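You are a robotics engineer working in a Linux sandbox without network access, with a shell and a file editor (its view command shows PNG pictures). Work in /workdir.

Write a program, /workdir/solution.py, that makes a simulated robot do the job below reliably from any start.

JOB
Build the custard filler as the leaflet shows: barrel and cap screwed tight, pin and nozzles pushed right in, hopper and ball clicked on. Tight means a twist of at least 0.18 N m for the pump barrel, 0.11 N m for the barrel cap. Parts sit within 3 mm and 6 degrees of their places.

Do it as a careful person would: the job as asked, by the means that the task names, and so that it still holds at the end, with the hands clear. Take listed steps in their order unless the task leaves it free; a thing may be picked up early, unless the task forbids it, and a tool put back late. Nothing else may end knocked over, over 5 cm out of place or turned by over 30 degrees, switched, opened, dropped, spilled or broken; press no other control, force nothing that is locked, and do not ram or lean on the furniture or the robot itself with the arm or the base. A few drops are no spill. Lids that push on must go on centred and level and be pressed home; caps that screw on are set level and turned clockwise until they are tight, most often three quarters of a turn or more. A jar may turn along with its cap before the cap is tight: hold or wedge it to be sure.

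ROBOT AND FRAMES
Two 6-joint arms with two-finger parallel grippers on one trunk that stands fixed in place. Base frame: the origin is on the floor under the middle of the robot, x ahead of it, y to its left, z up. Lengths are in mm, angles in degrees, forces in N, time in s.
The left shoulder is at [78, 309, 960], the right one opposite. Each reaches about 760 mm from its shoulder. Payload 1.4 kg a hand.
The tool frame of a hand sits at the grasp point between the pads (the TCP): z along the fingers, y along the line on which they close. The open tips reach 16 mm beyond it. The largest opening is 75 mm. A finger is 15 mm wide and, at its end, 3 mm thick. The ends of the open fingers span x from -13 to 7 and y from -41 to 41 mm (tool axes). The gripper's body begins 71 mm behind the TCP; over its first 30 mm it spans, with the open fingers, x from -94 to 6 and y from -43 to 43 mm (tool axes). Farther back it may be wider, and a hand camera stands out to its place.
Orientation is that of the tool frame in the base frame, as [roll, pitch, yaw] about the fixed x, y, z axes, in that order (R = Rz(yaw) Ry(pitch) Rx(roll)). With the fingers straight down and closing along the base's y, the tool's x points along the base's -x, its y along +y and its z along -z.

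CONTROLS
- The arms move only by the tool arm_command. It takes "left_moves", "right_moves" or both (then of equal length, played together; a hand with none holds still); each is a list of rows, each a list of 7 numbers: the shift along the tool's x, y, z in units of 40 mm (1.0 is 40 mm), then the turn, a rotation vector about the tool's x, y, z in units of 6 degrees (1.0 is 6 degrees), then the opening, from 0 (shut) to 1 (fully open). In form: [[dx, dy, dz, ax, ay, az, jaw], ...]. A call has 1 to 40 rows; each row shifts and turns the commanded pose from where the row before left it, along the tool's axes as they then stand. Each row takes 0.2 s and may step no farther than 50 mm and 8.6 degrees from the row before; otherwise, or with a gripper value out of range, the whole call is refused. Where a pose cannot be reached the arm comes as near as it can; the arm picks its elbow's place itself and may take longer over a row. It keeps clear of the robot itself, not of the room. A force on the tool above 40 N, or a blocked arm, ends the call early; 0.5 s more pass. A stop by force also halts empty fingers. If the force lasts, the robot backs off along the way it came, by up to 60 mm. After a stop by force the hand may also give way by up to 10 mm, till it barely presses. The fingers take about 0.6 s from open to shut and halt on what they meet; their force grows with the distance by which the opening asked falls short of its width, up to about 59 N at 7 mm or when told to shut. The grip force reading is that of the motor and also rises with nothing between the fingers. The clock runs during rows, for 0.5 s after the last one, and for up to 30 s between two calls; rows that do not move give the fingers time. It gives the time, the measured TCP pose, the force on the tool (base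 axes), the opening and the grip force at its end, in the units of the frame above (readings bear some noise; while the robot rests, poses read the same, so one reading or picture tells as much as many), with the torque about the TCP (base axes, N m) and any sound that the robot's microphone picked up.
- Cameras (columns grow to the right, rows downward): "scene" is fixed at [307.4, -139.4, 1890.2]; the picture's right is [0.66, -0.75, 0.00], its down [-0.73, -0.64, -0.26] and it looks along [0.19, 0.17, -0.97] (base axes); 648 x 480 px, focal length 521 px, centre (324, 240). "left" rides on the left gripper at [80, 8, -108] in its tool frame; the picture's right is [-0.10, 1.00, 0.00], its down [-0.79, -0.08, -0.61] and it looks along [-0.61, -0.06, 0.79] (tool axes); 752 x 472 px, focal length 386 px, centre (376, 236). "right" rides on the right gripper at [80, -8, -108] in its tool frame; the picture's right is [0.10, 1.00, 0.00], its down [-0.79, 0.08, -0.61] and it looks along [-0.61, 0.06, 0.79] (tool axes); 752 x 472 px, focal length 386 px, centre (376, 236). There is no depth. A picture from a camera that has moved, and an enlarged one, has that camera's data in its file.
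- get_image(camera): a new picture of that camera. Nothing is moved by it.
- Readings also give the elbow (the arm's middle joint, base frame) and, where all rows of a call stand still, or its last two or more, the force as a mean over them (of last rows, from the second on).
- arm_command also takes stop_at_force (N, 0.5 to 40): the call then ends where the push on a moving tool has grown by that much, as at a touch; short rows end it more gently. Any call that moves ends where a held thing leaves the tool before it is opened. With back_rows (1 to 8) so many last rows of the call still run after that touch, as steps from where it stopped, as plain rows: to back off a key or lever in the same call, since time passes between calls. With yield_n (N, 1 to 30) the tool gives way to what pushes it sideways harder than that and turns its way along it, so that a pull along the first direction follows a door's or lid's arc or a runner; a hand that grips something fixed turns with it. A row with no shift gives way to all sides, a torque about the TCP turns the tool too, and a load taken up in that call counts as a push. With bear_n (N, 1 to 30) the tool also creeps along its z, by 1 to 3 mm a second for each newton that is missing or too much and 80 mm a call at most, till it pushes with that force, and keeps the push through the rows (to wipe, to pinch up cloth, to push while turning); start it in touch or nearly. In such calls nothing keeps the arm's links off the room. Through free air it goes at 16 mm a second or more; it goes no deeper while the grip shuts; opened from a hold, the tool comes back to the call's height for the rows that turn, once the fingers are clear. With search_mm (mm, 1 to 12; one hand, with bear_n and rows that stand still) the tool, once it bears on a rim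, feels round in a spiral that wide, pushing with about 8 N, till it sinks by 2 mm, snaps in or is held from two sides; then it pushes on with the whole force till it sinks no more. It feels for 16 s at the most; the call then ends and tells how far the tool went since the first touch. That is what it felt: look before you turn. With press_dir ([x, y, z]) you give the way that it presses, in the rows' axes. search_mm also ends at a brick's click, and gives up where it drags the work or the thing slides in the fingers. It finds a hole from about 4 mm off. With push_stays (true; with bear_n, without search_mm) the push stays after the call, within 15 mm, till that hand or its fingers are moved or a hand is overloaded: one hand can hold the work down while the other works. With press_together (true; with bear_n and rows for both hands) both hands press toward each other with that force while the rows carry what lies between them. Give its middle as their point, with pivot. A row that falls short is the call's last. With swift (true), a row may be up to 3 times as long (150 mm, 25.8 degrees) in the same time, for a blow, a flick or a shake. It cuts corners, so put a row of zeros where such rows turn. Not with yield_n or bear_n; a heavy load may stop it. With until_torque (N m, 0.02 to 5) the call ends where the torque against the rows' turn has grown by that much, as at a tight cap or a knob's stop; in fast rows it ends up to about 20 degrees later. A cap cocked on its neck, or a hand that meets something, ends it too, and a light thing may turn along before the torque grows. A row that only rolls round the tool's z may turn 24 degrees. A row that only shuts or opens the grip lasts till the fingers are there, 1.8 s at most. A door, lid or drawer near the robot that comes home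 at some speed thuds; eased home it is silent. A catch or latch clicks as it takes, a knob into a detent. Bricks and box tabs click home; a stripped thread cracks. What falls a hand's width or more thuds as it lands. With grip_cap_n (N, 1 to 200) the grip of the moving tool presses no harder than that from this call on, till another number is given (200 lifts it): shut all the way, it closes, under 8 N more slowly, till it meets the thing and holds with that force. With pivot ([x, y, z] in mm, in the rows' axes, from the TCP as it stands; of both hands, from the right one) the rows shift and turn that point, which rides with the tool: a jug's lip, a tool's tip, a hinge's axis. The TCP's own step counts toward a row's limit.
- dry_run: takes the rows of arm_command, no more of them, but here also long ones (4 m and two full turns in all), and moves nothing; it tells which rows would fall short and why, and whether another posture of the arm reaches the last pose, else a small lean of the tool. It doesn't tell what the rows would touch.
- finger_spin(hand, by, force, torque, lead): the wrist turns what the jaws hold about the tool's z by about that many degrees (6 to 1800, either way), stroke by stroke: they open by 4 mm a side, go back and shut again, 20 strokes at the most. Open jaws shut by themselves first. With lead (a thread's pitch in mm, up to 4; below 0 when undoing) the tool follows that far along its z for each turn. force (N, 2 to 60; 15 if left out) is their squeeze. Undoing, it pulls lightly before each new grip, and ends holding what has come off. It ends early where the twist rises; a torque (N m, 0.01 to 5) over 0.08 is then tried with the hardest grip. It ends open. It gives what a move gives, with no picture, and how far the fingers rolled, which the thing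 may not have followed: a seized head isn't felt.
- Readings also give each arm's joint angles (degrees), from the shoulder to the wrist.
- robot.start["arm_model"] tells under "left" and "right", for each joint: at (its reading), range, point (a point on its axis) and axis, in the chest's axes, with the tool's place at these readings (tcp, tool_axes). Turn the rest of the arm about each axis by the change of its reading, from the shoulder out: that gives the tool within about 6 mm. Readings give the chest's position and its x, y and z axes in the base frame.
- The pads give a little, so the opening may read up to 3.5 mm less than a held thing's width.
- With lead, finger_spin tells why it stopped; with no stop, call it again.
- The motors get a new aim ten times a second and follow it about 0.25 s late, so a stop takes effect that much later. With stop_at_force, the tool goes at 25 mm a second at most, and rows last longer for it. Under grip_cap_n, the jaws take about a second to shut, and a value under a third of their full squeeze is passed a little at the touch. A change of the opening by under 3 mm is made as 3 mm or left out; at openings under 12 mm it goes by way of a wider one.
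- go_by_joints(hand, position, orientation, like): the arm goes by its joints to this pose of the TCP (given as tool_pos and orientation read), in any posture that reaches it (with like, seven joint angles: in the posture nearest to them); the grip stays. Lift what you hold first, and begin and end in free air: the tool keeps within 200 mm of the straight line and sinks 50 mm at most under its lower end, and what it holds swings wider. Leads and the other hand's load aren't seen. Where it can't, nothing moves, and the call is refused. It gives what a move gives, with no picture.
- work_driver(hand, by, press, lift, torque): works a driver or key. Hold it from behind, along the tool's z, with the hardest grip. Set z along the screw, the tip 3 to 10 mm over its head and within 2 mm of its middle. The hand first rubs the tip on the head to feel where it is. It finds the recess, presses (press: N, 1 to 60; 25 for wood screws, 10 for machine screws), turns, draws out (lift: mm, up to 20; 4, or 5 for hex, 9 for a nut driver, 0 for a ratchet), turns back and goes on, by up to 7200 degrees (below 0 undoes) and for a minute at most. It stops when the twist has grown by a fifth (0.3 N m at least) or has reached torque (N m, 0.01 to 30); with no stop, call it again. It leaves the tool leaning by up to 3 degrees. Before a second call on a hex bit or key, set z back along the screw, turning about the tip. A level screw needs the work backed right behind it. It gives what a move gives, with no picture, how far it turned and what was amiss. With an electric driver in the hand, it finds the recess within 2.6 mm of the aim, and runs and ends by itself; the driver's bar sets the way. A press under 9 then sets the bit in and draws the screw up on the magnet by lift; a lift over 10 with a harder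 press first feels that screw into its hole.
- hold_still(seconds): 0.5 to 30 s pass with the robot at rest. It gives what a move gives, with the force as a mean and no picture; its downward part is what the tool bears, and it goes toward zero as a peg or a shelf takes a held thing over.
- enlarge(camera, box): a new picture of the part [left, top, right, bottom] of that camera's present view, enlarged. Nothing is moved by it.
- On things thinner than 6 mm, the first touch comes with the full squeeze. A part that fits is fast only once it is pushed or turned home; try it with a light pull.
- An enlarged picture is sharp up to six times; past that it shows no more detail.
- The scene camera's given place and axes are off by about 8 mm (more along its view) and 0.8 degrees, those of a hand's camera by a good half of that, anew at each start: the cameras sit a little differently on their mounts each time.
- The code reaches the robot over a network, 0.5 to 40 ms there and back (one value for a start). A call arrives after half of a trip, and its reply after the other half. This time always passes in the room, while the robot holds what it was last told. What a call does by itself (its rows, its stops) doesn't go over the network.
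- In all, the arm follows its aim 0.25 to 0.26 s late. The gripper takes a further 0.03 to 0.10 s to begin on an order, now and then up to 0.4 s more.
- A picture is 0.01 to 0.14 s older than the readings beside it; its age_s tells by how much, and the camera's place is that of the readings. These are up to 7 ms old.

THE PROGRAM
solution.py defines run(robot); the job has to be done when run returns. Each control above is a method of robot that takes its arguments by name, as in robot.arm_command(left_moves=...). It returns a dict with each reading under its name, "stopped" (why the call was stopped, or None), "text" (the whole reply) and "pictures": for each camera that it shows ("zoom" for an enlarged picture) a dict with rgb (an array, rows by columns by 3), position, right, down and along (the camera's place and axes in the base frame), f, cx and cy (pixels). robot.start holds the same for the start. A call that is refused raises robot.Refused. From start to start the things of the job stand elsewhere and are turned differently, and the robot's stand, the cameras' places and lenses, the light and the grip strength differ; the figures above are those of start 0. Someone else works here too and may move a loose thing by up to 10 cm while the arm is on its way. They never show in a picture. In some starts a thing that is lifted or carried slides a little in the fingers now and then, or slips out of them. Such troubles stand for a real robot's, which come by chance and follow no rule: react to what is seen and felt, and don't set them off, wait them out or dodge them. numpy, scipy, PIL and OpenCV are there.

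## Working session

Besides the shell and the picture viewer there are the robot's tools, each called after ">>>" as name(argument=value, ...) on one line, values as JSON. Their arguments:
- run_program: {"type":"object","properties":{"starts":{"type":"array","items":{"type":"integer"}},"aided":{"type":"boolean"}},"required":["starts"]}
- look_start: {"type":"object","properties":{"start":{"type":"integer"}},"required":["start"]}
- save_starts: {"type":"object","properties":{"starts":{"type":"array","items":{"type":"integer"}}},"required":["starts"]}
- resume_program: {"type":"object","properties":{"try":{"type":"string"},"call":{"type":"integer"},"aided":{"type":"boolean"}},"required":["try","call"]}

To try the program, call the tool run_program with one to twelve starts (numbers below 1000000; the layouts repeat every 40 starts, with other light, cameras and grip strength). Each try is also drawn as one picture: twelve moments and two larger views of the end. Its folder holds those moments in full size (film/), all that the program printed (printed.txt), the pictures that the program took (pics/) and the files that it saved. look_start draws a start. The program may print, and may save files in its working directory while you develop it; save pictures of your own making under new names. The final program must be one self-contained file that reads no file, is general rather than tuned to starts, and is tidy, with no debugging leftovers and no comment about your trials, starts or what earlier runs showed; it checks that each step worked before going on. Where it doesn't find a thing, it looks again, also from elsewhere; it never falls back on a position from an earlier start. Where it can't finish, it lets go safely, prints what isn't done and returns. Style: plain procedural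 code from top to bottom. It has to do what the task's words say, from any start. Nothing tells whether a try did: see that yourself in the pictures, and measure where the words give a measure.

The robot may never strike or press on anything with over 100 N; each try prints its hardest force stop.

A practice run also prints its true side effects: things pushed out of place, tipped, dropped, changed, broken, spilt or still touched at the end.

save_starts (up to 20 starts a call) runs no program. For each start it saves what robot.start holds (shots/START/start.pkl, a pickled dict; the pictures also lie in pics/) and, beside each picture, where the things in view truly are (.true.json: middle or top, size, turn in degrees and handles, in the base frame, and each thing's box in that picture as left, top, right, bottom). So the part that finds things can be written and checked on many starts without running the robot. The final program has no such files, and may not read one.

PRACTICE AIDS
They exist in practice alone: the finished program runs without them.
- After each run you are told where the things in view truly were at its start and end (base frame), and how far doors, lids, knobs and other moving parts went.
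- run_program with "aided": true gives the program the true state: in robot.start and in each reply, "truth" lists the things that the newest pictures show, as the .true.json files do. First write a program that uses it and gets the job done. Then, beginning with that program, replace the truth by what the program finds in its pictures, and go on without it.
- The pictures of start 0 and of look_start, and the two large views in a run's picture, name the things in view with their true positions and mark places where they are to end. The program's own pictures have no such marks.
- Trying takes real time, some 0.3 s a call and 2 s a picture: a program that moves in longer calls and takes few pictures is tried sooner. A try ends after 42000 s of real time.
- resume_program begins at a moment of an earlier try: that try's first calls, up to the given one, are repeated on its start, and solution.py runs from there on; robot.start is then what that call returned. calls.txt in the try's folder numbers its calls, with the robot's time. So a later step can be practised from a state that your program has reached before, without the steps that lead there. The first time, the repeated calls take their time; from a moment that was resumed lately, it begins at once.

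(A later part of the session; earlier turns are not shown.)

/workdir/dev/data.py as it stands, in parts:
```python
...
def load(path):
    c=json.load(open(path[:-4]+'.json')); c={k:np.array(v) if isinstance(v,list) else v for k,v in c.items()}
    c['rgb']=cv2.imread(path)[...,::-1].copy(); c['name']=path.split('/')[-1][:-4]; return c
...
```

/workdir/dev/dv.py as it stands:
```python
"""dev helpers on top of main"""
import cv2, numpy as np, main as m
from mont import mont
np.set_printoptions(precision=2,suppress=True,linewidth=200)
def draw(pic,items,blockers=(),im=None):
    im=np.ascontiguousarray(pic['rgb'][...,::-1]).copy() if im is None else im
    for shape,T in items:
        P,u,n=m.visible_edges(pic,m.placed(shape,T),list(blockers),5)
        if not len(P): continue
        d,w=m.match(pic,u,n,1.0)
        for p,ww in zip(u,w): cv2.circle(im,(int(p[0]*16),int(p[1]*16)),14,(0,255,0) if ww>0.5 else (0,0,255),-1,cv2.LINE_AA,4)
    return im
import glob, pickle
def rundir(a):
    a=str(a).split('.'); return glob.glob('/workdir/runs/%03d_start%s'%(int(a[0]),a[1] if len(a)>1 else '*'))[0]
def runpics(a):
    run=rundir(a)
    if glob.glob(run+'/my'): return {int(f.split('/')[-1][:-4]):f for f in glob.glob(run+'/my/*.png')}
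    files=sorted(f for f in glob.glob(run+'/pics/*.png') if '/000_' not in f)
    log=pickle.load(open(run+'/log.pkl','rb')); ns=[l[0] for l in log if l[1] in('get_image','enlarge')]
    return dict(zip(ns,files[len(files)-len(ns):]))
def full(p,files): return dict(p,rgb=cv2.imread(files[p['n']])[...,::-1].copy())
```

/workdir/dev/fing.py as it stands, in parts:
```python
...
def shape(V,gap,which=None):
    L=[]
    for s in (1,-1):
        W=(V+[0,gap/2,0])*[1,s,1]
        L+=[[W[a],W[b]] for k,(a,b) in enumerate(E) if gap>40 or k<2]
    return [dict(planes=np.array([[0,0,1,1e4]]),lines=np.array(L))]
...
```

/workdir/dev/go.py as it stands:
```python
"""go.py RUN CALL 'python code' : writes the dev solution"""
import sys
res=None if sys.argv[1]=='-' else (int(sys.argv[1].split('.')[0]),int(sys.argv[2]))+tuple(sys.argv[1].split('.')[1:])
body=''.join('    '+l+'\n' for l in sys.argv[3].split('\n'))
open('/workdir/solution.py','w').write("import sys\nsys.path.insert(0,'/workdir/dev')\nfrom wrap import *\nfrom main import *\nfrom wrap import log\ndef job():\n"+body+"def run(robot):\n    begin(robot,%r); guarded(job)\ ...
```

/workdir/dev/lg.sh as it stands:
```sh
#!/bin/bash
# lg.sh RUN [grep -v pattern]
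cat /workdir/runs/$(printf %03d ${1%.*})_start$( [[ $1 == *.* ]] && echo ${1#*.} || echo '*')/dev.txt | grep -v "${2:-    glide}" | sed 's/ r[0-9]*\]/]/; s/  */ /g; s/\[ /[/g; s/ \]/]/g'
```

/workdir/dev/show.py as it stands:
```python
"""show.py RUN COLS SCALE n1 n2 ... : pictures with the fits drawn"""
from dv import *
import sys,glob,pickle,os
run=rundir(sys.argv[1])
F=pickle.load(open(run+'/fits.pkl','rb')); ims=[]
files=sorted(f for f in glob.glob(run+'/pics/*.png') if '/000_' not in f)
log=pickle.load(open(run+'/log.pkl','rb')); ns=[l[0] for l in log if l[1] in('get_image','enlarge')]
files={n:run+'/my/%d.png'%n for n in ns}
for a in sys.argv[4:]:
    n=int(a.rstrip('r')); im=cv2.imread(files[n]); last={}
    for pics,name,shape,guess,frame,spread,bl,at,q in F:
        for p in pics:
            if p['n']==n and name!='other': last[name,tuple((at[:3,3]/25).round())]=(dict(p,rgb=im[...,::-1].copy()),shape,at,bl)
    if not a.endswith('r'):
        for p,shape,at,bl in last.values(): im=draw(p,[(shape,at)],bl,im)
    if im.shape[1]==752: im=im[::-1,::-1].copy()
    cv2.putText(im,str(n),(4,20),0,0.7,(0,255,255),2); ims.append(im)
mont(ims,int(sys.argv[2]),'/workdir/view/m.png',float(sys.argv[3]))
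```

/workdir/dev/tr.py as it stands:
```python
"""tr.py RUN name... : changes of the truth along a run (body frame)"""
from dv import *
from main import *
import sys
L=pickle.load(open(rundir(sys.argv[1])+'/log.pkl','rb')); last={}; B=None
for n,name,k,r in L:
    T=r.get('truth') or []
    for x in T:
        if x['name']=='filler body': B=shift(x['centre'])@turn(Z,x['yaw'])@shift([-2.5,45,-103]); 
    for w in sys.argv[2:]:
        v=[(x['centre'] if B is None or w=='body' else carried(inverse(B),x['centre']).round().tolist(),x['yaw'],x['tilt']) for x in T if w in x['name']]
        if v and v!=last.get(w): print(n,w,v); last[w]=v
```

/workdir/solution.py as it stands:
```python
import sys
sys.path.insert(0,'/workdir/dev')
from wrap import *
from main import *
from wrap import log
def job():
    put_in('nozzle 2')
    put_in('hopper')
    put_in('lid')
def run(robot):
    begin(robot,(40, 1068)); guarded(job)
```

View /workdir/runs/041_start0/film.png

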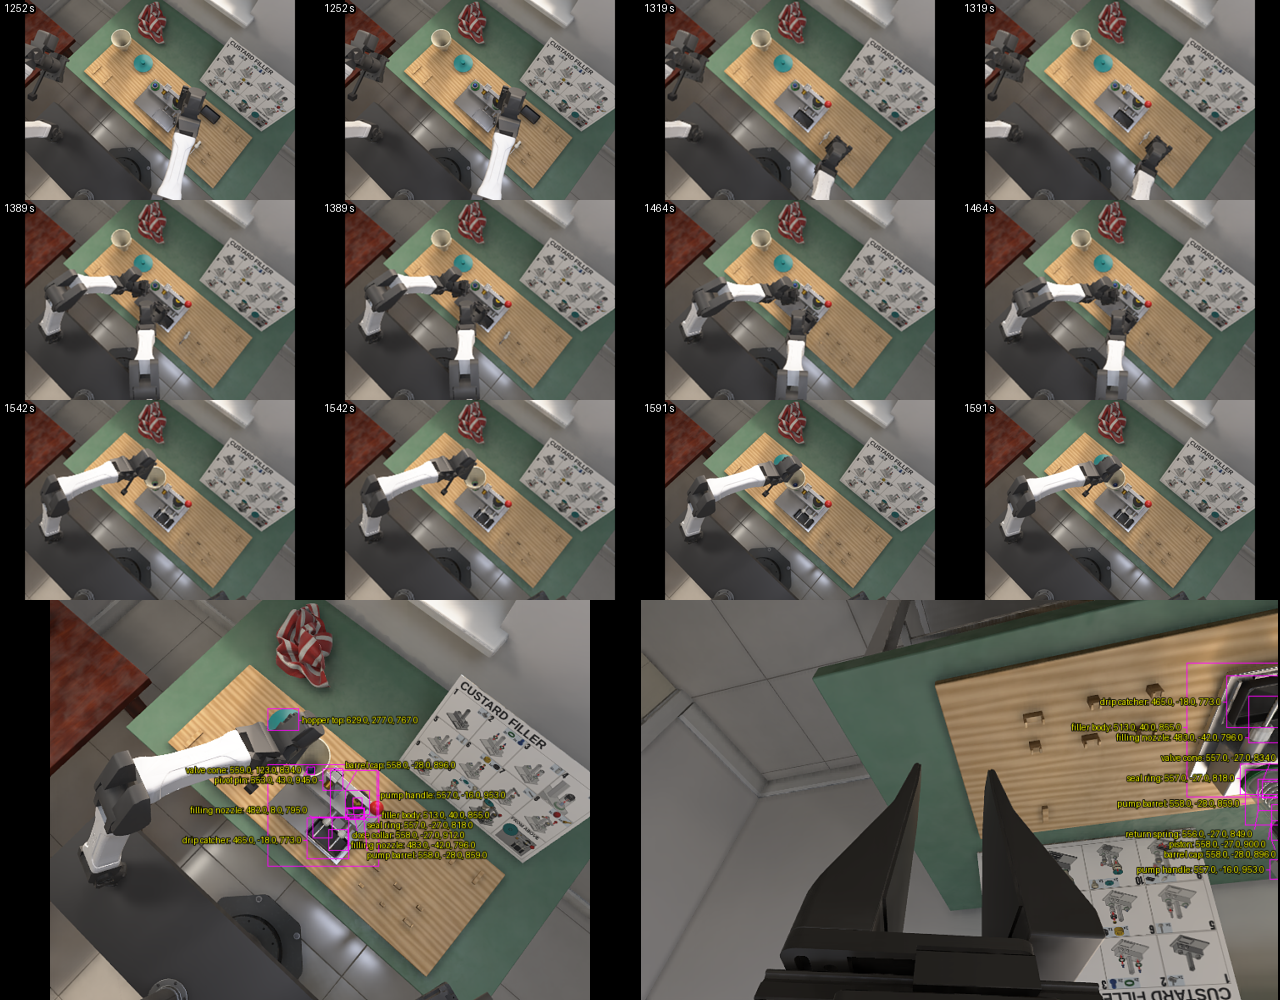

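```bash
cd /workdir/dev; grep -h SOUND ../runs/0*/dev.txt | cut -c1-200; python3 - <<'E'
import pickle,glob
for f in sorted(glob.glob('/workdir/runs/0[34]*/log.pkl')):
  L=pickle.load(open(f,'rb'))
  for n,name,k,r in L:
    ls=[l for l in r.get('text','').split('\n') if any(w in l for w in('snap','hear','click'))]
    if ls: print(f[14:17],n,name,ls,{a:b for a,b in r.items() if 'hear' in a or 'sound' in a})
E
./lg.sh 39 "    glide\|  fit\|trim\|rock" | grep -i "ball\|PUSH" | cut -c1-170 | head -30
```

```text
[909 1222s r448] SOUND heard: snap
038 909 arm_command ['heard: snap'] {'heard': 'snap'}
[926 1239s] look ball [0.3 -1. 0.3 -0.4 0.4 -1.2] [-0. 6.3 -3.1]
[930 1242s] look ball [0.7 -1.7 0.5 -0.5 0.3 1.5] [0.7 -3.9 -1.6]
[934 1245s] look ball [-0. -0.2 -0.1 -0.5 0.6 1.4] [0.1 -1.6 -1.5]
[938 1248s] look ball [0. -0.4 -0.1 -0.4 0.6 1.3] [-0.1 -0.3 -1.4]
[943 1252s] look ball [-0.1 -0.3 -1.4]
[943 1252s] SEATED ball 0.5 [-1.7 1.5 -1. 0. 0. -0.]
[943 1252s] TRUTH body [511.0, 40.0, 855.0] -91.0 0 [('pump handle', [58, 0, 201], 0, 1), ('ball grip', [117, 0, 216], 26, 1)]
[943 1252s] STATE ball
```

```bash
cd /workdir/dev; python3 go.py 41 1175 "h,n='left','hopper'
def tt():
    log('T',[(x['name'],x['centre'],x['tilt'],x['foot_top_z']) for x in m.robot.truth if 'custard' in x['name']])
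for F in (6,10,14):
    rock(h,n,F); look(h,n); tt(); relax(h)
    push(h,tool_of(h),held_pose(h)[:3,3],np.outer([1,2,3,4,4,4],Z)); log('pull',arms[h]['force']); look(h,n); tt()
    relax(h)
let_go(h); world['fitted'][n]=shift(SEATS[n]); see_seated(h,n); tt()
for v in ((300,40),(300,50,20),(400,45,-20)):
    travel(h,viewpoint(h,carried(world['body'],[-80,0,100]),*v)); snap(h); tt(); snap(h,corners(carried(world['body'],[-80,0,80]),30)); tt()
save('x')"
```

```text
(no output)
```

>>> resume_program(try="041_start0", call=1175, aided=true)

```text
start 0: the program ran to its end; ended at 1605 s after 47 calls; force stops 0; side effects: none; picture: runs/042_start0/film.png
truly, at the start (base frame, mm): filler body middle [510.0, 40.0, 855.0], turned -91.0 degrees; valve cone middle [428.0, 288.0, 764.0], turned -91.0 degrees; seal ring middle [429.0, 448.0, 763.0], turned -91.0 degrees; valve cone middle [427.0, 228.0, 764.0], turned -91.0 degrees; seal ring middle [428.0, 363.0, 763.0], turned -91.0 degrees; return spring middle [558.0, -153.0, 767.0], turned -91.0 degrees; piston middle [517.0, 258.0, 788.0], turned -91.0 degrees; dose collar middle [558.0, -223.0, 759.0], turned -91.0 degrees; pump handle middle [642.0, -334.0, 776.0], turned -91.0 degrees; pivot pin middle [460.0, -307.0, 772.0], turned -91.0 degrees; drip catcher middle [643.0, -184.0, 761.0], turned -91.0 degrees; filling nozzle middle [458.0, -162.0, 772.0], turned -91.0 degrees; filling nozzle middle [458.0, -232.0, 772.0], turned -91.0 degrees; hopper top middle [628.0, 276.0, 767.0], turned -91.0 degrees; pump barrel middle [519.0, 438.0, 789.0], turned -91.0 degrees; barrel cap middle [518.0, 348.0, 761.0], turned -91.0 degrees
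truly, at the end (base frame, mm): filler body middle [513.0, 40.0, 855.0], turned -90.0 degrees; valve cone middle [556.0, -27.0, 834.0], turned -27.0 degrees; seal ring middle [557.0, -27.0, 818.0], turned -153.0 degrees; valve cone middle [559.0, 123.0, 834.0], turned -97.0 degrees; seal ring middle [559.0, 122.0, 818.0], turned -160.0 degrees; return spring middle [556.0, -27.0, 849.0], turned -69.0 degrees; piston middle [558.0, -27.0, 900.0], turned -98.0 degrees; dose collar middle [558.0, -27.0, 912.0], turned -87.0 degrees; pump handle middle [557.0, -16.0, 953.0], turned -91.0 degrees; pivot pin middle [553.0, 43.0, 945.0], turned -89.0 degrees; drip catcher middle [465.0, -18.0, 773.0], turned -90.0 degrees; filling nozzle middle [483.0, -42.0, 796.0], turned -90.0 degrees; filling nozzle middle [482.0, 8.0, 795.0], turned -91.0 degrees; hopper top middle [629.0, 277.0, 767.0], turned -91.0 degrees; pump barrel middle [558.0, -28.0, 859.0], turned -112.0 degrees; barrel cap middle [558.0, -28.0, 896.0], turned -73.0 degrees
```

```bash
cd /workdir/dev; ./lg.sh 42 "    glide\|  fit\|trim" | cut -c1-170; ls ../runs/042_start0/my | tail -7 | tr '\n' ' '; python3 show.py 42 2 0.9 $(ls ../runs/042_start0/my | tail -6 | sed 's/.png/r/')
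```

```text
[1176 1554s] rock [-0.5 -3. -2.5 -0.7 0.3 -0.4]
[1179 1555s] look hopper [-0.3 0.1 1.7 0.7 -0.5 -0.6] None
[1179 1555s] T []
[1181 1559s] pull [-0.09 -0.04 -1.99]
[1184 1560s] look hopper [0. 1.2 7.7 1.3 0. -1.3] None
[1184 1560s] T []
[1186 1567s] rock [-2.7 -5.3 -3.5 -1. 0.7 -0.7]
[1189 1568s] look hopper [-0.7 0.1 1.6 0.5 -0.5 -0.3] None
[1189 1568s] T []
[1191 1573s] pull [0.23 -0.25 -2.21]
[1194 1574s] look hopper [0.1 1.2 6.1 0.9 0.1 -0.9] None
[1194 1574s] T []
[1196 1581s] rock [-3.5 -7.6 -6. -1.3 0.9 -0.8]
[1199 1582s] look hopper [-0.4 0.2 1.3 0.2 -0.8 -0.2] None
[1199 1582s] T []
[1201 1586s] pull [-0.41 -0.24 -2.22]
[1204 1588s] look hopper [-0.3 1.1 6.8 0.8 -0. -0.9] None
[1204 1588s] T []
[1210 1593s] look hopper None
[1210 1593s] SEATED hopper 0.79 [-0.5 1.1 1. -0.2 0.4 0.1]
[1210 1593s] T []
[1213 1598s] T []
[1214 1598s] T []
[1217 1601s] T []
[1218 1601s] T []
[1221 1605s] T []
[1222 1605s] T []
[1222 1605s] STATE x
1210.png 1213.png 1214.png 1217.png 1218.png 1221.png 1222.png 
```

View /workdir/view/m.png

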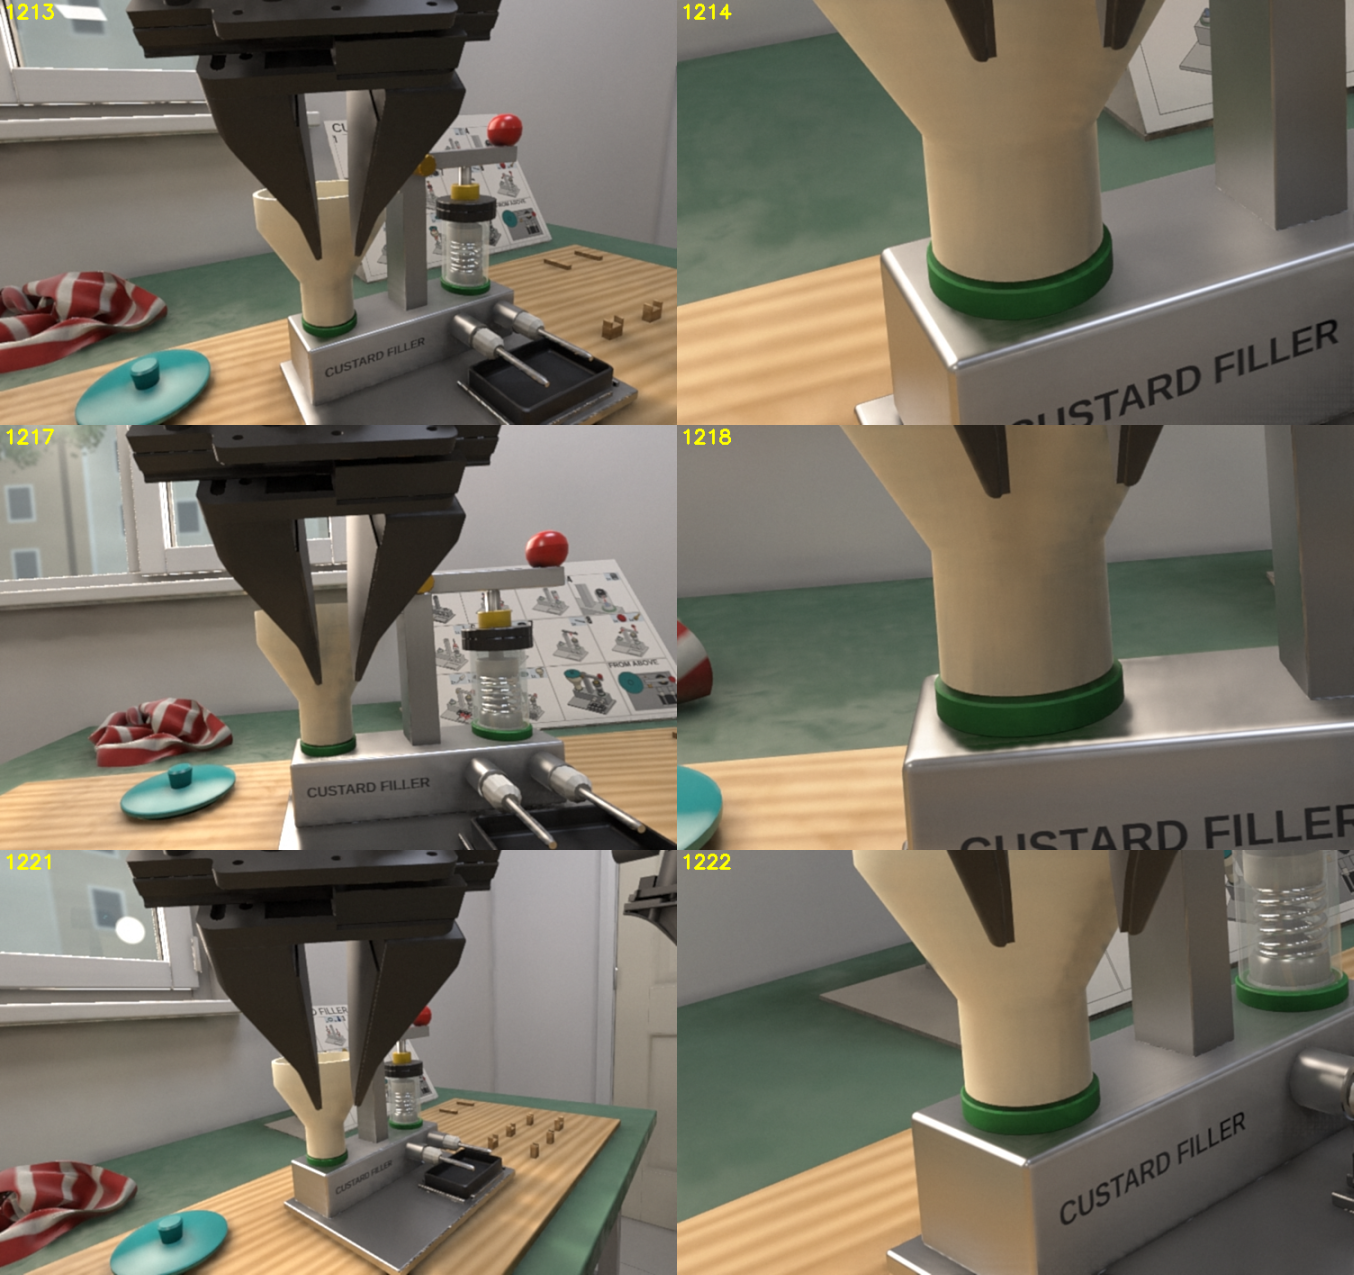

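```bash
cd /workdir/dev; python3 go.py 41 1175 "h,n='left','hopper'
for F in (4,8,12,16,20,24):
    rock(h,n,F); look(h,n); log('F',F,arms[h]['force'],arms[h]['gap'])
    if short_of(h,n)<0.6: break
relax(h); look(h,n)
for P in (4,7):
    push(h,tool_of(h),held_pose(h)[:3,3],np.outer([1,2,3,P,P,P],Z)); log('pull',arms[h]['force']); look(h,n)
    relax(h)
let_go(h); world['fitted'][n]=shift(SEATS[n]); see_seated(h,n)
for v in ((300,40),):
    travel(h,viewpoint(h,carried(world['body'],[-80,0,100]),*v)); snap(h); snap(h,corners(carried(world['body'],[-80,0,80]),30))
save('x')
put_in('lid')"
```

```text
(no output)
```

>>> resume_program(try="041_start0", call=1175, aided=true)

```text
start 0: the program ran to its end; ended at 1640 s after 82 calls; force stops 0; side effects: none; picture: runs/043_start0/film.png
truly, at the start (base frame, mm): filler body middle [510.0, 40.0, 855.0], turned -91.0 degrees; valve cone middle [428.0, 288.0, 764.0], turned -91.0 degrees; seal ring middle [429.0, 448.0, 763.0], turned -91.0 degrees; valve cone middle [427.0, 228.0, 764.0], turned -91.0 degrees; seal ring middle [428.0, 363.0, 763.0], turned -91.0 degrees; return spring middle [558.0, -153.0, 767.0], turned -91.0 degrees; piston middle [517.0, 258.0, 788.0], turned -91.0 degrees; dose collar middle [558.0, -223.0, 759.0], turned -91.0 degrees; pump handle middle [642.0, -334.0, 776.0], turned -91.0 degrees; pivot pin middle [460.0, -307.0, 772.0], turned -91.0 degrees; drip catcher middle [643.0, -184.0, 761.0], turned -91.0 degrees; filling nozzle middle [458.0, -162.0, 772.0], turned -91.0 degrees; filling nozzle middle [458.0, -232.0, 772.0], turned -91.0 degrees; hopper top middle [628.0, 276.0, 767.0], turned -91.0 degrees; pump barrel middle [519.0, 438.0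, 789.0], turned -91.0 degrees; barrel cap middle [518.0, 348.0, 761.0], turned -91.0 degrees
truly, at the end (base frame, mm): filler body middle [513.0, 40.0, 855.0], turned -90.0 degrees; valve cone middle [556.0, -27.0, 834.0], turned -27.0 degrees; seal ring middle [557.0, -27.0, 818.0], turned -153.0 degrees; valve cone middle [558.0, 122.0, 834.0], turned -95.0 degrees; seal ring middle [559.0, 122.0, 818.0], turned -161.0 degrees; return spring middle [556.0, -27.0, 849.0], turned -69.0 degrees; piston middle [558.0, -27.0, 900.0], turned -98.0 degrees; dose collar middle [558.0, -27.0, 912.0], turned -87.0 degrees; pump handle middle [557.0, -16.0, 953.0], turned -91.0 degrees; pivot pin middle [553.0, 43.0, 945.0], turned -89.0 degrees; drip catcher middle [465.0, -18.0, 773.0], turned -90.0 degrees; filling nozzle middle [483.0, -42.0, 796.0], turned -90.0 degrees; filling nozzle middle [482.0, 8.0, 795.0], turned -91.0 degrees; hopper top middle [481.0, 116.0, 802.0], turned -110.0 degrees; pump barrel middle [558.0, -28.0, 859.0], turned -112.0 degrees; barrel cap middle [558.0, -28.0, 896.0], turned -73.0 degrees
```

```bash
cd /workdir/dev; ./lg.sh 43 "    glide\|  fit\|trim\|rock" | cut -c1-170; python3 tr.py 43 'hopper' | tail -20 | cut -c1-150
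```

```text
[1179 1555s] look hopper [-0.2 0.5 1.7 0.5 -0.4 -0.6] None
[1179 1555s] F 4 [-0.09 -0.11 4.29] 3.4
[1183 1561s] look hopper [-0.3 0.5 1.6 0.2 -0.4 -0.4] None
[1183 1561s] F 8 [-1.72 0.66 8.39] 3.4
[1187 1567s] look hopper [-0.2 0.6 1.3 0.3 -0.7 -0.4] None
[1187 1567s] F 12 [-0.66 0.17 13.91] 3.4
[1191 1573s] look hopper [-1. 0.1 0.1 0.3 -0.3 -0.5] None
[1191 1573s] F 16 [-1.63 0.34 17.09] 3.9
[1195 1576s] look hopper [-1.2 0.5 0.4 0.3 0.5 -1.] None
[1196 1579s] pull [-2.5 0.54 -2.49]
[1199 1580s] look hopper [-0.6 1.4 6.5 0.6 1. -1.4] None
[1201 1584s] pull [-0.16 -0.38 -1.97]
[1204 1585s] look hopper [8.4 26.1 39.3 6.4 -1.3 -1.7] None
[1210 1591s] look hopper None
[1210 1591s] SEATED hopper 0.21 [3.8 0.3 7.8 -0.5 -2.2 0.1]
[1214 1595s] STATE x
[1214 1595s] grasp lid left tilt 38 1.11 1.1
[1225 1609s] pick miss [1. 0.6 -1.4 -0.1 -0. 0.3]
[1226 1611s] gap 22.9 for 23 [1. 0.6 -1.2 -0.1 -0.1 0.3]
[1233 1618s] look lid [-13. -50.6 44.3 -1.7 -0.1 -0.1] [0. 0. 0.]
[1239 1623s] look lid [-3.6 -2.4 8.7 -1.7 0.8 0.4] [0. 0. 0.]
[1244 1627s] look lid [-0.2 -1.2 17.5 -0.4 -0. -0.3] [0. 0. 0.]
[1249 1635s] dip 0 [-0.2 -1.2 2.2 -1.4 0.4 -0.4] inside 4
[1252 1636s] look lid [0.9 0.2 2.5 -1.6 0.3 -0.2] [-0.2 -1.8 0.4]
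[1252 1636s] STATE entered lid
[1257 1640s] look lid [-0.2 -1.8 0.4]
[1257 1640s] SEATED lid 0.18 [1.6 -0.1 5.2 2. 0. 0.1]
[1257 1640s] TRUTH body [513.0, 40.0, 855.0] -90.0 0 []
[1257 1640s] STATE lid
1207 hopper [([22.0, 96.0, 39.0], -162.0, 70)]
1208 hopper [([36.0, 83.0, 39.0], -155.0, 70)]
1213 hopper [([-234.0, 72.0, 15.0], -90.0, 0)]
1227 hopper [([-234.0, 71.0, 37.0], -90.0, 0)]
1230 hopper [([-94.0, -49.0, 229.0], -108.0, 2)]
1231 hopper [([-94.0, -50.0, 229.0], -108.0, 2)]
1234 hopper [([-81.0, 1.0, 213.0], -107.0, 0)]
1235 hopper [([-83.0, 0.0, 208.0], -108.0, 1)]
1236 hopper [([-83.0, -2.0, 194.0], -107.0, 2)]
1240 hopper [([-83.0, -2.0, 206.0], -109.0, 1)]
1241 hopper [([-80.0, -2.0, 203.0], -108.0, 0)]
1245 hopper [([-79.0, 0.0, 203.0], -108.0, 1)]
1246 hopper [([-80.0, -2.0, 202.0], -108.0, 0)]
1247 hopper [([-79.0, 0.0, 203.0], -108.0, 1)]
1248 hopper [([-79.0, -1.0, 201.0], -108.0, 0)]
1249 hopper [([-79.0, -2.0, 188.0], -108.0, 1)]
1250 hopper [([-80.0, -2.0, 188.0], -108.0, 1)]
1253 hopper [([-74.0, -65.0, 53.0], -110.0, 41)]
1254 hopper [([-74.0, -77.0, 50.0], -110.0, 34)]
1257 hopper [([36.0, 83.0, 39.0], -155.0, 70)]
```

```bash
cd /workdir/dev; ./lg.sh 38 "    glide\|  fit\|trim\|rock" | grep -i "ball\|PUSH\|dip\|SOUND" | cut -c1-190 | tail -22; python3 - <<'E'
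import cv2
im=cv2.imread('/workdir/view/leaf.png'); h,w=im.shape[:2]
cv2.imwrite('/workdir/view/m.png',im[int(h*.62):,:])
E
```

```text
[904 1211s] PUSH 8 [0.7 -2.2 0.9 0.3 -0.7 -0.9] [-0.74 -0.36 8.1] 62.0 [-0. 4. 2. 5. -0. -0.]
[904 1211s] TRUTH body [511.0, 40.0, 855.0] -91.0 0 [('ball grip', [118, 2, 215], 24, 4)]
[908 1217s] look ball [0.7 -2.3 0.9 -0.1 -0.7 -0.9] [-1.8 5.4 -3.6]
[908 1217s] PUSH 12 [0.7 -2.3 0.9 -0.1 -0.7 -0.9] [-2.68 -1.63 11.85] 94.0 [0. 5. 3. 8. -1. -0.]
[908 1217s] TRUTH body [511.0, 40.0, 855.0] -91.0 0 [('ball grip', [118, 3, 214], 25, 3)]
[909 1222s] SOUND heard: snap
[912 1223s] look ball [0.8 -2.3 0.2 -0.7 -0.1 -0.9] [-1.7 5.9 -3.5]
[912 1223s] PUSH 16 [0.8 -2.3 0.2 -0.7 -0.1 -0.9] [-1.31 -2.17 16.4] 123.0 [0. 7. 4. 11. -1. -0.]
[912 1223s] TRUTH body [511.0, 40.0, 855.0] -91.0 0 [('ball grip', [118, 4, 214], 25, 3)]
[916 1229s] look ball [0.9 -2.5 0.3 -0.5 -0.1 -1.1] [-1.6 6.9 -3.8]
[916 1229s] PUSH 20 [0.9 -2.5 0.3 -0.5 -0.1 -1.1] [-0.9 -2.26 20.3] 149.0 [0. 8. 5. 14. -0. -1.]
[916 1229s] TRUTH body [511.0, 40.0, 855.0] -91.0 0 [('ball grip', [118, 5, 214], 25, 3)]
[920 1236s] look ball [0.9 -2.2 0.2 -0.5 -0.1 -1.1] [-1.8 7.4 -3.8]
[920 1236s] PUSH 24 [0.9 -2.2 0.2 -0.5 -0.1 -1.1] [-2.14 -2.68 22.83] 175.0 [0. 9. 6. 18. -0. -1.]
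[920 1236s] TRUTH body [511.0, 40.0, 855.0] -91.0 0 [('ball grip', [119, 5, 214], 26, 3)]
[924 1239s] look ball [1. -2.5 0.4 -0.3 0.4 -1.3] [-0.6 7.5 -3.1]
[928 1242s] look ball [1.2 -2.8 0.5 -0.6 0.5 -0.8] [0. 5.4 -2.9]
[928 1242s] TRUTH body [511.0, 40.0, 855.0] -91.0 0 [('pump handle', [59, 2, 201], 2, 2), ('ball grip', [119, 4, 215], 25, 2)]
[932 1245s] look ball [1.4 -3.2 0.6 -0.6 0.5 0.8] [0.1 2. -2.2]
[932 1245s] TRUTH body [511.0, 40.0, 855.0] -91.0 0 [('pump handle', [59, 0, 202], 0, 2), ('ball grip', [119, 1, 216], 26, 2)]
[936 1248s] look ball [1.3 -2.8 0.5 -0.6 0.5 2.1] [0.5 -0.8 -1.4]
[936 1248s] TRUTH body [511.0, 40.0, 855.0] -91.0 0 [('pump handle', [59, -1, 202], -1, 2), ('ball grip', [119, -2, 217], 26, 2)]
```

View /workdir/view/m.png

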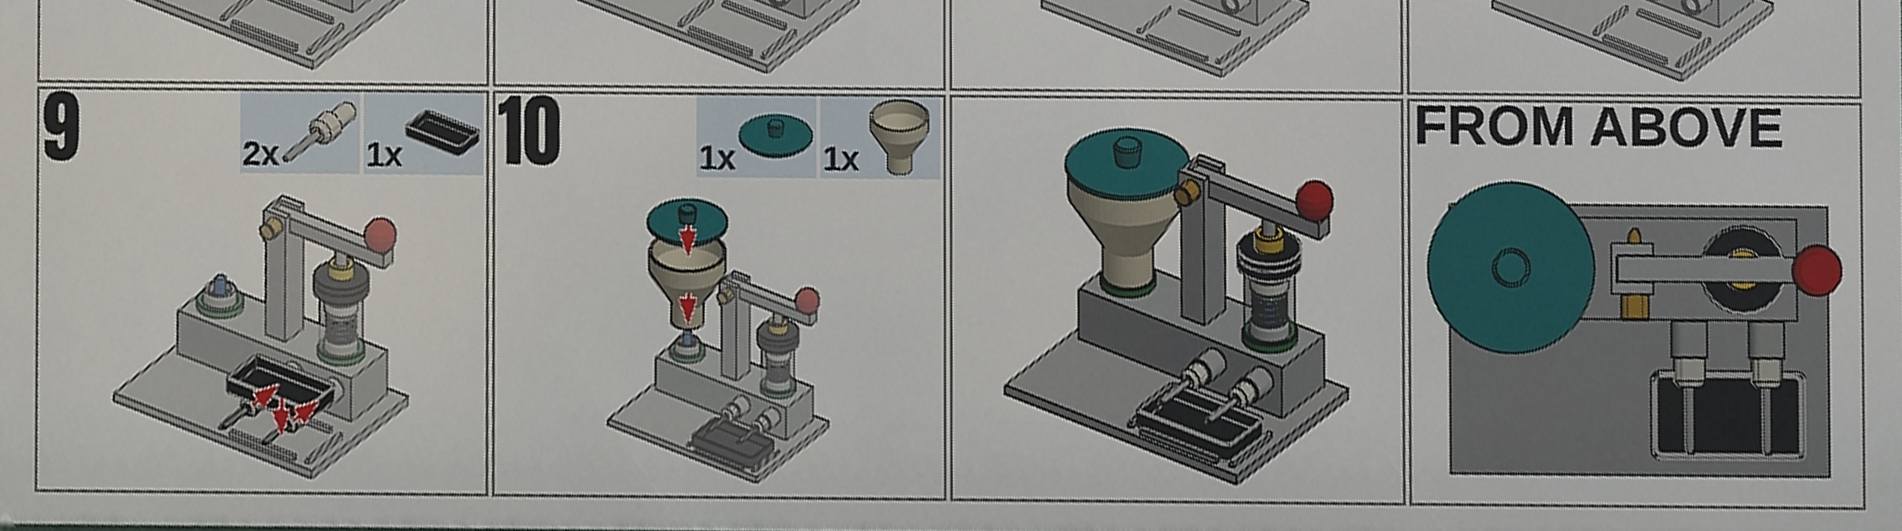

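```bash
cd /workdir/dev; python3 go.py 41 1175 "h,n='left','hopper'
for F in (4,8,11,14,16,18,20,22,24):
    push(h,tool_before(h,n,short_of(h,n)),held_pose(h)[:3,3],np.outer([F-2,F-1,F,F,F],-Z)); look(h,n); log('F',F,arms[h]['force'],arms[h]['torque'],arms[h]['gap'])
    if world['snaps']: break
relax(h); look(h,n)
push(h,tool_of(h),held_pose(h)[:3,3],np.outer([1,2,3,4,4],Z)); log('pull',arms[h]['force']); look(h,n)
save('x')"
```

```text
(no output)
```

>>> resume_program(try="041_start0", call=1175, aided=true)

```text
start 0: the program ran to its end; ended at 1583 s after 44 calls; force stops 0; side effects: cf hopper is still touched; picture: runs/044_start0/film.png
truly, at the start (base frame, mm): filler body middle [510.0, 40.0, 855.0], turned -91.0 degrees; valve cone middle [428.0, 288.0, 764.0], turned -91.0 degrees; seal ring middle [429.0, 448.0, 763.0], turned -91.0 degrees; valve cone middle [427.0, 228.0, 764.0], turned -91.0 degrees; seal ring middle [428.0, 363.0, 763.0], turned -91.0 degrees; return spring middle [558.0, -153.0, 767.0], turned -91.0 degrees; piston middle [517.0, 258.0, 788.0], turned -91.0 degrees; dose collar middle [558.0, -223.0, 759.0], turned -91.0 degrees; pump handle middle [642.0, -334.0, 776.0], turned -91.0 degrees; pivot pin middle [460.0, -307.0, 772.0], turned -91.0 degrees; drip catcher middle [643.0, -184.0, 761.0], turned -91.0 degrees; filling nozzle middle [458.0, -162.0, 772.0], turned -91.0 degrees; filling nozzle middle [458.0, -232.0, 772.0], turned -91.0 degrees; hopper top middle [628.0, 276.0, 767.0], turned -91.0 degrees; pump barrel middle [519.0, 438.0, 789.0], turned -91.0 degrees; barrel cap middle [518.0, 348.0, 761.0], turned -91.0 degrees
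truly, at the end (base frame, mm): filler body middle [513.0, 40.0, 855.0], turned -90.0 degrees; valve cone middle [557.0, -27.0, 834.0], turned -27.0 degrees; seal ring middle [557.0, -28.0, 818.0], turned -153.0 degrees; valve cone middle [559.0, 123.0, 834.0], turned -97.0 degrees; seal ring middle [559.0, 122.0, 818.0], turned -160.0 degrees; return spring middle [556.0, -27.0, 849.0], turned -69.0 degrees; piston middle [558.0, -27.0, 900.0], turned -98.0 degrees; dose collar middle [558.0, -27.0, 912.0], turned -87.0 degrees; pump handle middle [557.0, -16.0, 953.0], turned -91.0 degrees; pivot pin middle [553.0, 43.0, 945.0], turned -89.0 degrees; drip catcher middle [465.0, -18.0, 773.0], turned -90.0 degrees; filling nozzle middle [483.0, -42.0, 796.0], turned -90.0 degrees; filling nozzle middle [482.0, 8.0, 795.0], turned -91.0 degrees; hopper top middle [629.0, 277.0, 767.0], turned -91.0 degrees; pump barrel middle [558.0, -28.0, 859.0], turned -112.0 degrees; barrel cap middle [558.0, -28.0, 896.0], turned -73.0 degrees
```

```bash
cd /workdir/dev; ./lg.sh 44 "    glide\|  fit\|trim\|rock" | cut -c1-170
```

```text
[1179 1552s] look hopper [-0.2 0.7 1.7 0. -0.3 -0.9] None
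[1179 1552s] F 4 [-0.44 0.29 4.92] [-0.15 -0.08 -0.07] 3.4
[1183 1555s] look hopper [-0.1 0.7 1.5 0.2 -0.5 -0.8] None
[1183 1555s] F 8 [-2.21 0.72 9.72] [-0.33 0.03 -0.08] 3.4
[1187 1558s] look hopper [-0.3 0.8 1.4 0.2 -0.6 -0.8] None
[1187 1558s] F 11 [-1.56 0.96 11.96] [-0.51 -0.03 -0.06] 3.4
[1191 1561s] look hopper [-0.1 0.7 1. 0.1 -1. -0.7] None
[1191 1561s] F 14 [-0.84 0.81 15.08] [-0.72 -0.04 -0.13] 3.6
[1195 1564s] look hopper [-0.9 0.3 0.1 0.1 -0.3 -0.7] None
[1195 1564s] F 16 [-2.69 1.01 16.98] [-0.76 -0.23 -0.11] 3.9
[1199 1567s] look hopper [-0.9 0.4 0.1 0.1 -0.4 -0.6] None
[1199 1567s] F 18 [-2.14 0.55 18.84] [-0.81 -0.26 -0.07] 3.9
[1203 1570s] look hopper [-0.9 0.7 0.1 -0. -0.3 -0.6] None
[1203 1570s] F 20 [-1.47 0.59 20.79] [-0.89 -0.26 -0.08] 3.9
[1207 1573s] look hopper [-0.9 0.8 0.1 0.1 -0.3 -0.5] None
[1207 1573s] F 22 [-0.63 0.11 23.16] [-1.02 -0.19 -0.1] 4.2
[1211 1576s] look hopper [-0.9 0.7 0.1 0.1 -0.2 -0.4] None
[1211 1576s] F 24 [-0.71 -0.02 25.02] [-1.07 -0.15 -0.11] 4.2
[1215 1579s] look hopper [-0.9 1.2 0.5 0.2 1. -1.] None
[1216 1582s] pull [-1.2 -0.4 -1.6]
[1219 1583s] look hopper [-0.7 1.2 8. 0.3 1.8 -1.6] None
[1219 1583s] STATE x
```

```bash
cd /workdir/dev; python3 go.py 42 1222 "n='lid'
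h=bring(n); feed(h,n)
for F in (4,8,11,14,16,18,20,23,26,30):
    push(h,tool_before(h,n,short_of(h,n)),held_pose(h)[:3,3],np.outer([F-2,F-1,F,F,F],-Z)); look(h,n); log('F',F,arms[h]['force'],arms[h]['torque'],arms[h]['gap']); truth('lid')
    if world['snaps']: break
relax(h); look(h,n); let_go(h); world['fitted'][n]=see_seated(h,n); truth('lid')
travel(h,viewpoint(h,carried(world['body'],[-80,0,100]),300,40)); snap(h); snap(h,corners(carried(world['body'],[-80,0,80]),30))
save('x')"
```

```text
(no output)
```

>>> resume_program(try="042_start0", call=1222, aided=true)

```text
start 0: the program ran to its end; ended at 1671 s after 69 calls; force stops 0; side effects: none; picture: runs/045_start0/film.png
truly, at the start (base frame, mm): filler body middle [510.0, 40.0, 855.0], turned -91.0 degrees; valve cone middle [428.0, 288.0, 764.0], turned -91.0 degrees; seal ring middle [429.0, 448.0, 763.0], turned -91.0 degrees; valve cone middle [427.0, 228.0, 764.0], turned -91.0 degrees; seal ring middle [428.0, 363.0, 763.0], turned -91.0 degrees; return spring middle [558.0, -153.0, 767.0], turned -91.0 degrees; piston middle [517.0, 258.0, 788.0], turned -91.0 degrees; dose collar middle [558.0, -223.0, 759.0], turned -91.0 degrees; pump handle middle [642.0, -334.0, 776.0], turned -91.0 degrees; pivot pin middle [460.0, -307.0, 772.0], turned -91.0 degrees; drip catcher middle [643.0, -184.0, 761.0], turned -91.0 degrees; filling nozzle middle [458.0, -162.0, 772.0], turned -91.0 degrees; filling nozzle middle [458.0, -232.0, 772.0], turned -91.0 degrees; hopper top middle [628.0, 276.0, 767.0], turned -91.0 degrees; pump barrel middle [519.0, 438.0, 789.0], turned -91.0 degrees; barrel cap middle [518.0, 348.0, 761.0], turned -91.0 degrees
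truly, at the end (base frame, mm): filler body middle [513.0, 40.0, 855.0], turned -90.0 degrees; valve cone middle [557.0, -27.0, 834.0], turned -27.0 degrees; seal ring middle [557.0, -27.0, 818.0], turned -153.0 degrees; seal ring middle [559.0, 122.0, 818.0], turned -160.0 degrees; return spring middle [556.0, -27.0, 849.0], turned -69.0 degrees; piston middle [558.0, -27.0, 900.0], turned -98.0 degrees; dose collar middle [558.0, -27.0, 912.0], turned -87.0 degrees; pump handle middle [557.0, -16.0, 953.0], turned -91.0 degrees; pivot pin middle [553.0, 43.0, 945.0], turned -89.0 degrees; drip catcher middle [465.0, -18.0, 773.0], turned -90.0 degrees; filling nozzle middle [483.0, -42.0, 796.0], turned -90.0 degrees; filling nozzle middle [482.0, 8.0, 795.0], turned -91.0 degrees; hopper top middle [559.0, 123.0, 938.0], turned -109.0 degrees; pump barrel middle [558.0, -28.0, 859.0], turned -112.0 degrees; barrel cap middle [558.0, -28.0, 896.0], turned -73.0 degrees; ball grip middle [556.0, -75.0, 968.0], turned -65.0 degrees
```

```bash
cd /workdir/dev; ./lg.sh 45 "    glide\|  fit\|trim\|rock" | cut -c1-170 | sed 's/TRUTH body [^(]*//'; python3 show.py 45 2 0.9 $(ls ../runs/045_start0/my | tail -6 | sed 's/.png//' | sed -n '1p;2p;5p;6p')
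```

```text
[1222 1605s] grasp lid left tilt 38 1.11 1.1
[1233 1618s] pick miss [0.9 2.2 1.1 -0.2 0.2 0.1]
[1234 1620s] gap 22.9 for 23 [0.9 2.5 1.3 -0.1 0.1 0.]
[1241 1628s] look lid [-16.2 -48.3 44.4 -1.2 -0.3 -0.1] [-0.2 0.4 0.6]
[1247 1633s] look lid [-1.9 -2.1 11.1 -1.2 1. -0.4] [0.7 1.6 0.3]
[1252 1636s] look lid [-2.8 -0.2 16.6 -0.2 0.1 0.1] [1.5 2.4 0.1]
[1257 1644s] dip 0 [-0.1 -1. 2. -1.6 -0.1 -0.5] inside 4
[1260 1645s] look lid [0.1 -1.1 2.7 -1.7 0. -0.3] [1.8 2.7 0.5]
[1260 1645s] STATE entered lid
[1261 1646s] feed 0 [-1.5 0.4 3.2 0.6 -0.2 -0.] [3. -1.3 1.1]
[1262 1647s] feed 0 [-1.7 -0. 2.4 0.5 -0.2 -0.] [-1.2 1.1 0.3]
[1266 1650s] look lid [-0.8 -0.1 1.6 -0.1 0. -0.2] [0.6 1.2 0.9]
[1266 1650s] F 4 [0.28 -0.65 4.76] [0.12 0.11 -0.02] 22.9
[1266 1650s] ('hopper top', [-81, 1, 188], -18, 0)]
[1270 1653s] look lid [-0.6 0.3 1.1 -0.5 0.2 -0.3] [0.8 2.1 1.2]
[1270 1653s] F 8 [1.02 -0.63 9.16] [0.05 0.04 0.01] 22.9
[1270 1653s] ('hopper top', [-80, 2, 187], -18, 0)]
[1274 1656s] look lid [-0.6 0.4 1.1 -0.5 0.2 -0.2] [1.5 2.8 1.1]
[1274 1656s] F 11 [0.98 -0.47 12.46] [0.03 0.05 -0.03] 22.9
[1274 1656s] ('hopper top', [-80, 2, 187], -18, 0)]
[1275 1658s] SOUND heard: snap
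[1278 1659s] look lid [-1.2 -0.3 1. -0.3 0.2 -0.5] [1.1 2. 0.4]
[1278 1659s] F 14 [-0.28 -0.35 15.6] [0.01 -0.02 -0.01] 22.9
[1278 1659s] ('hopper top', [-80, 1, 186], -18, 0)]
[1282 1663s] look lid [-1.2 -0.2 1.2 0.1 0.1 -0.7] [0.7 1.6 0.2]
[1287 1667s] look lid [0.7 1.6 0.2]
[1287 1667s] SEATED lid 0.74 [-0.9 0.2 1. -0. 0.2 -0.]
[1287 1667s] ('hopper top', [-80, 1, 186], -19, 0)]
[1291 1671s] STATE x
```

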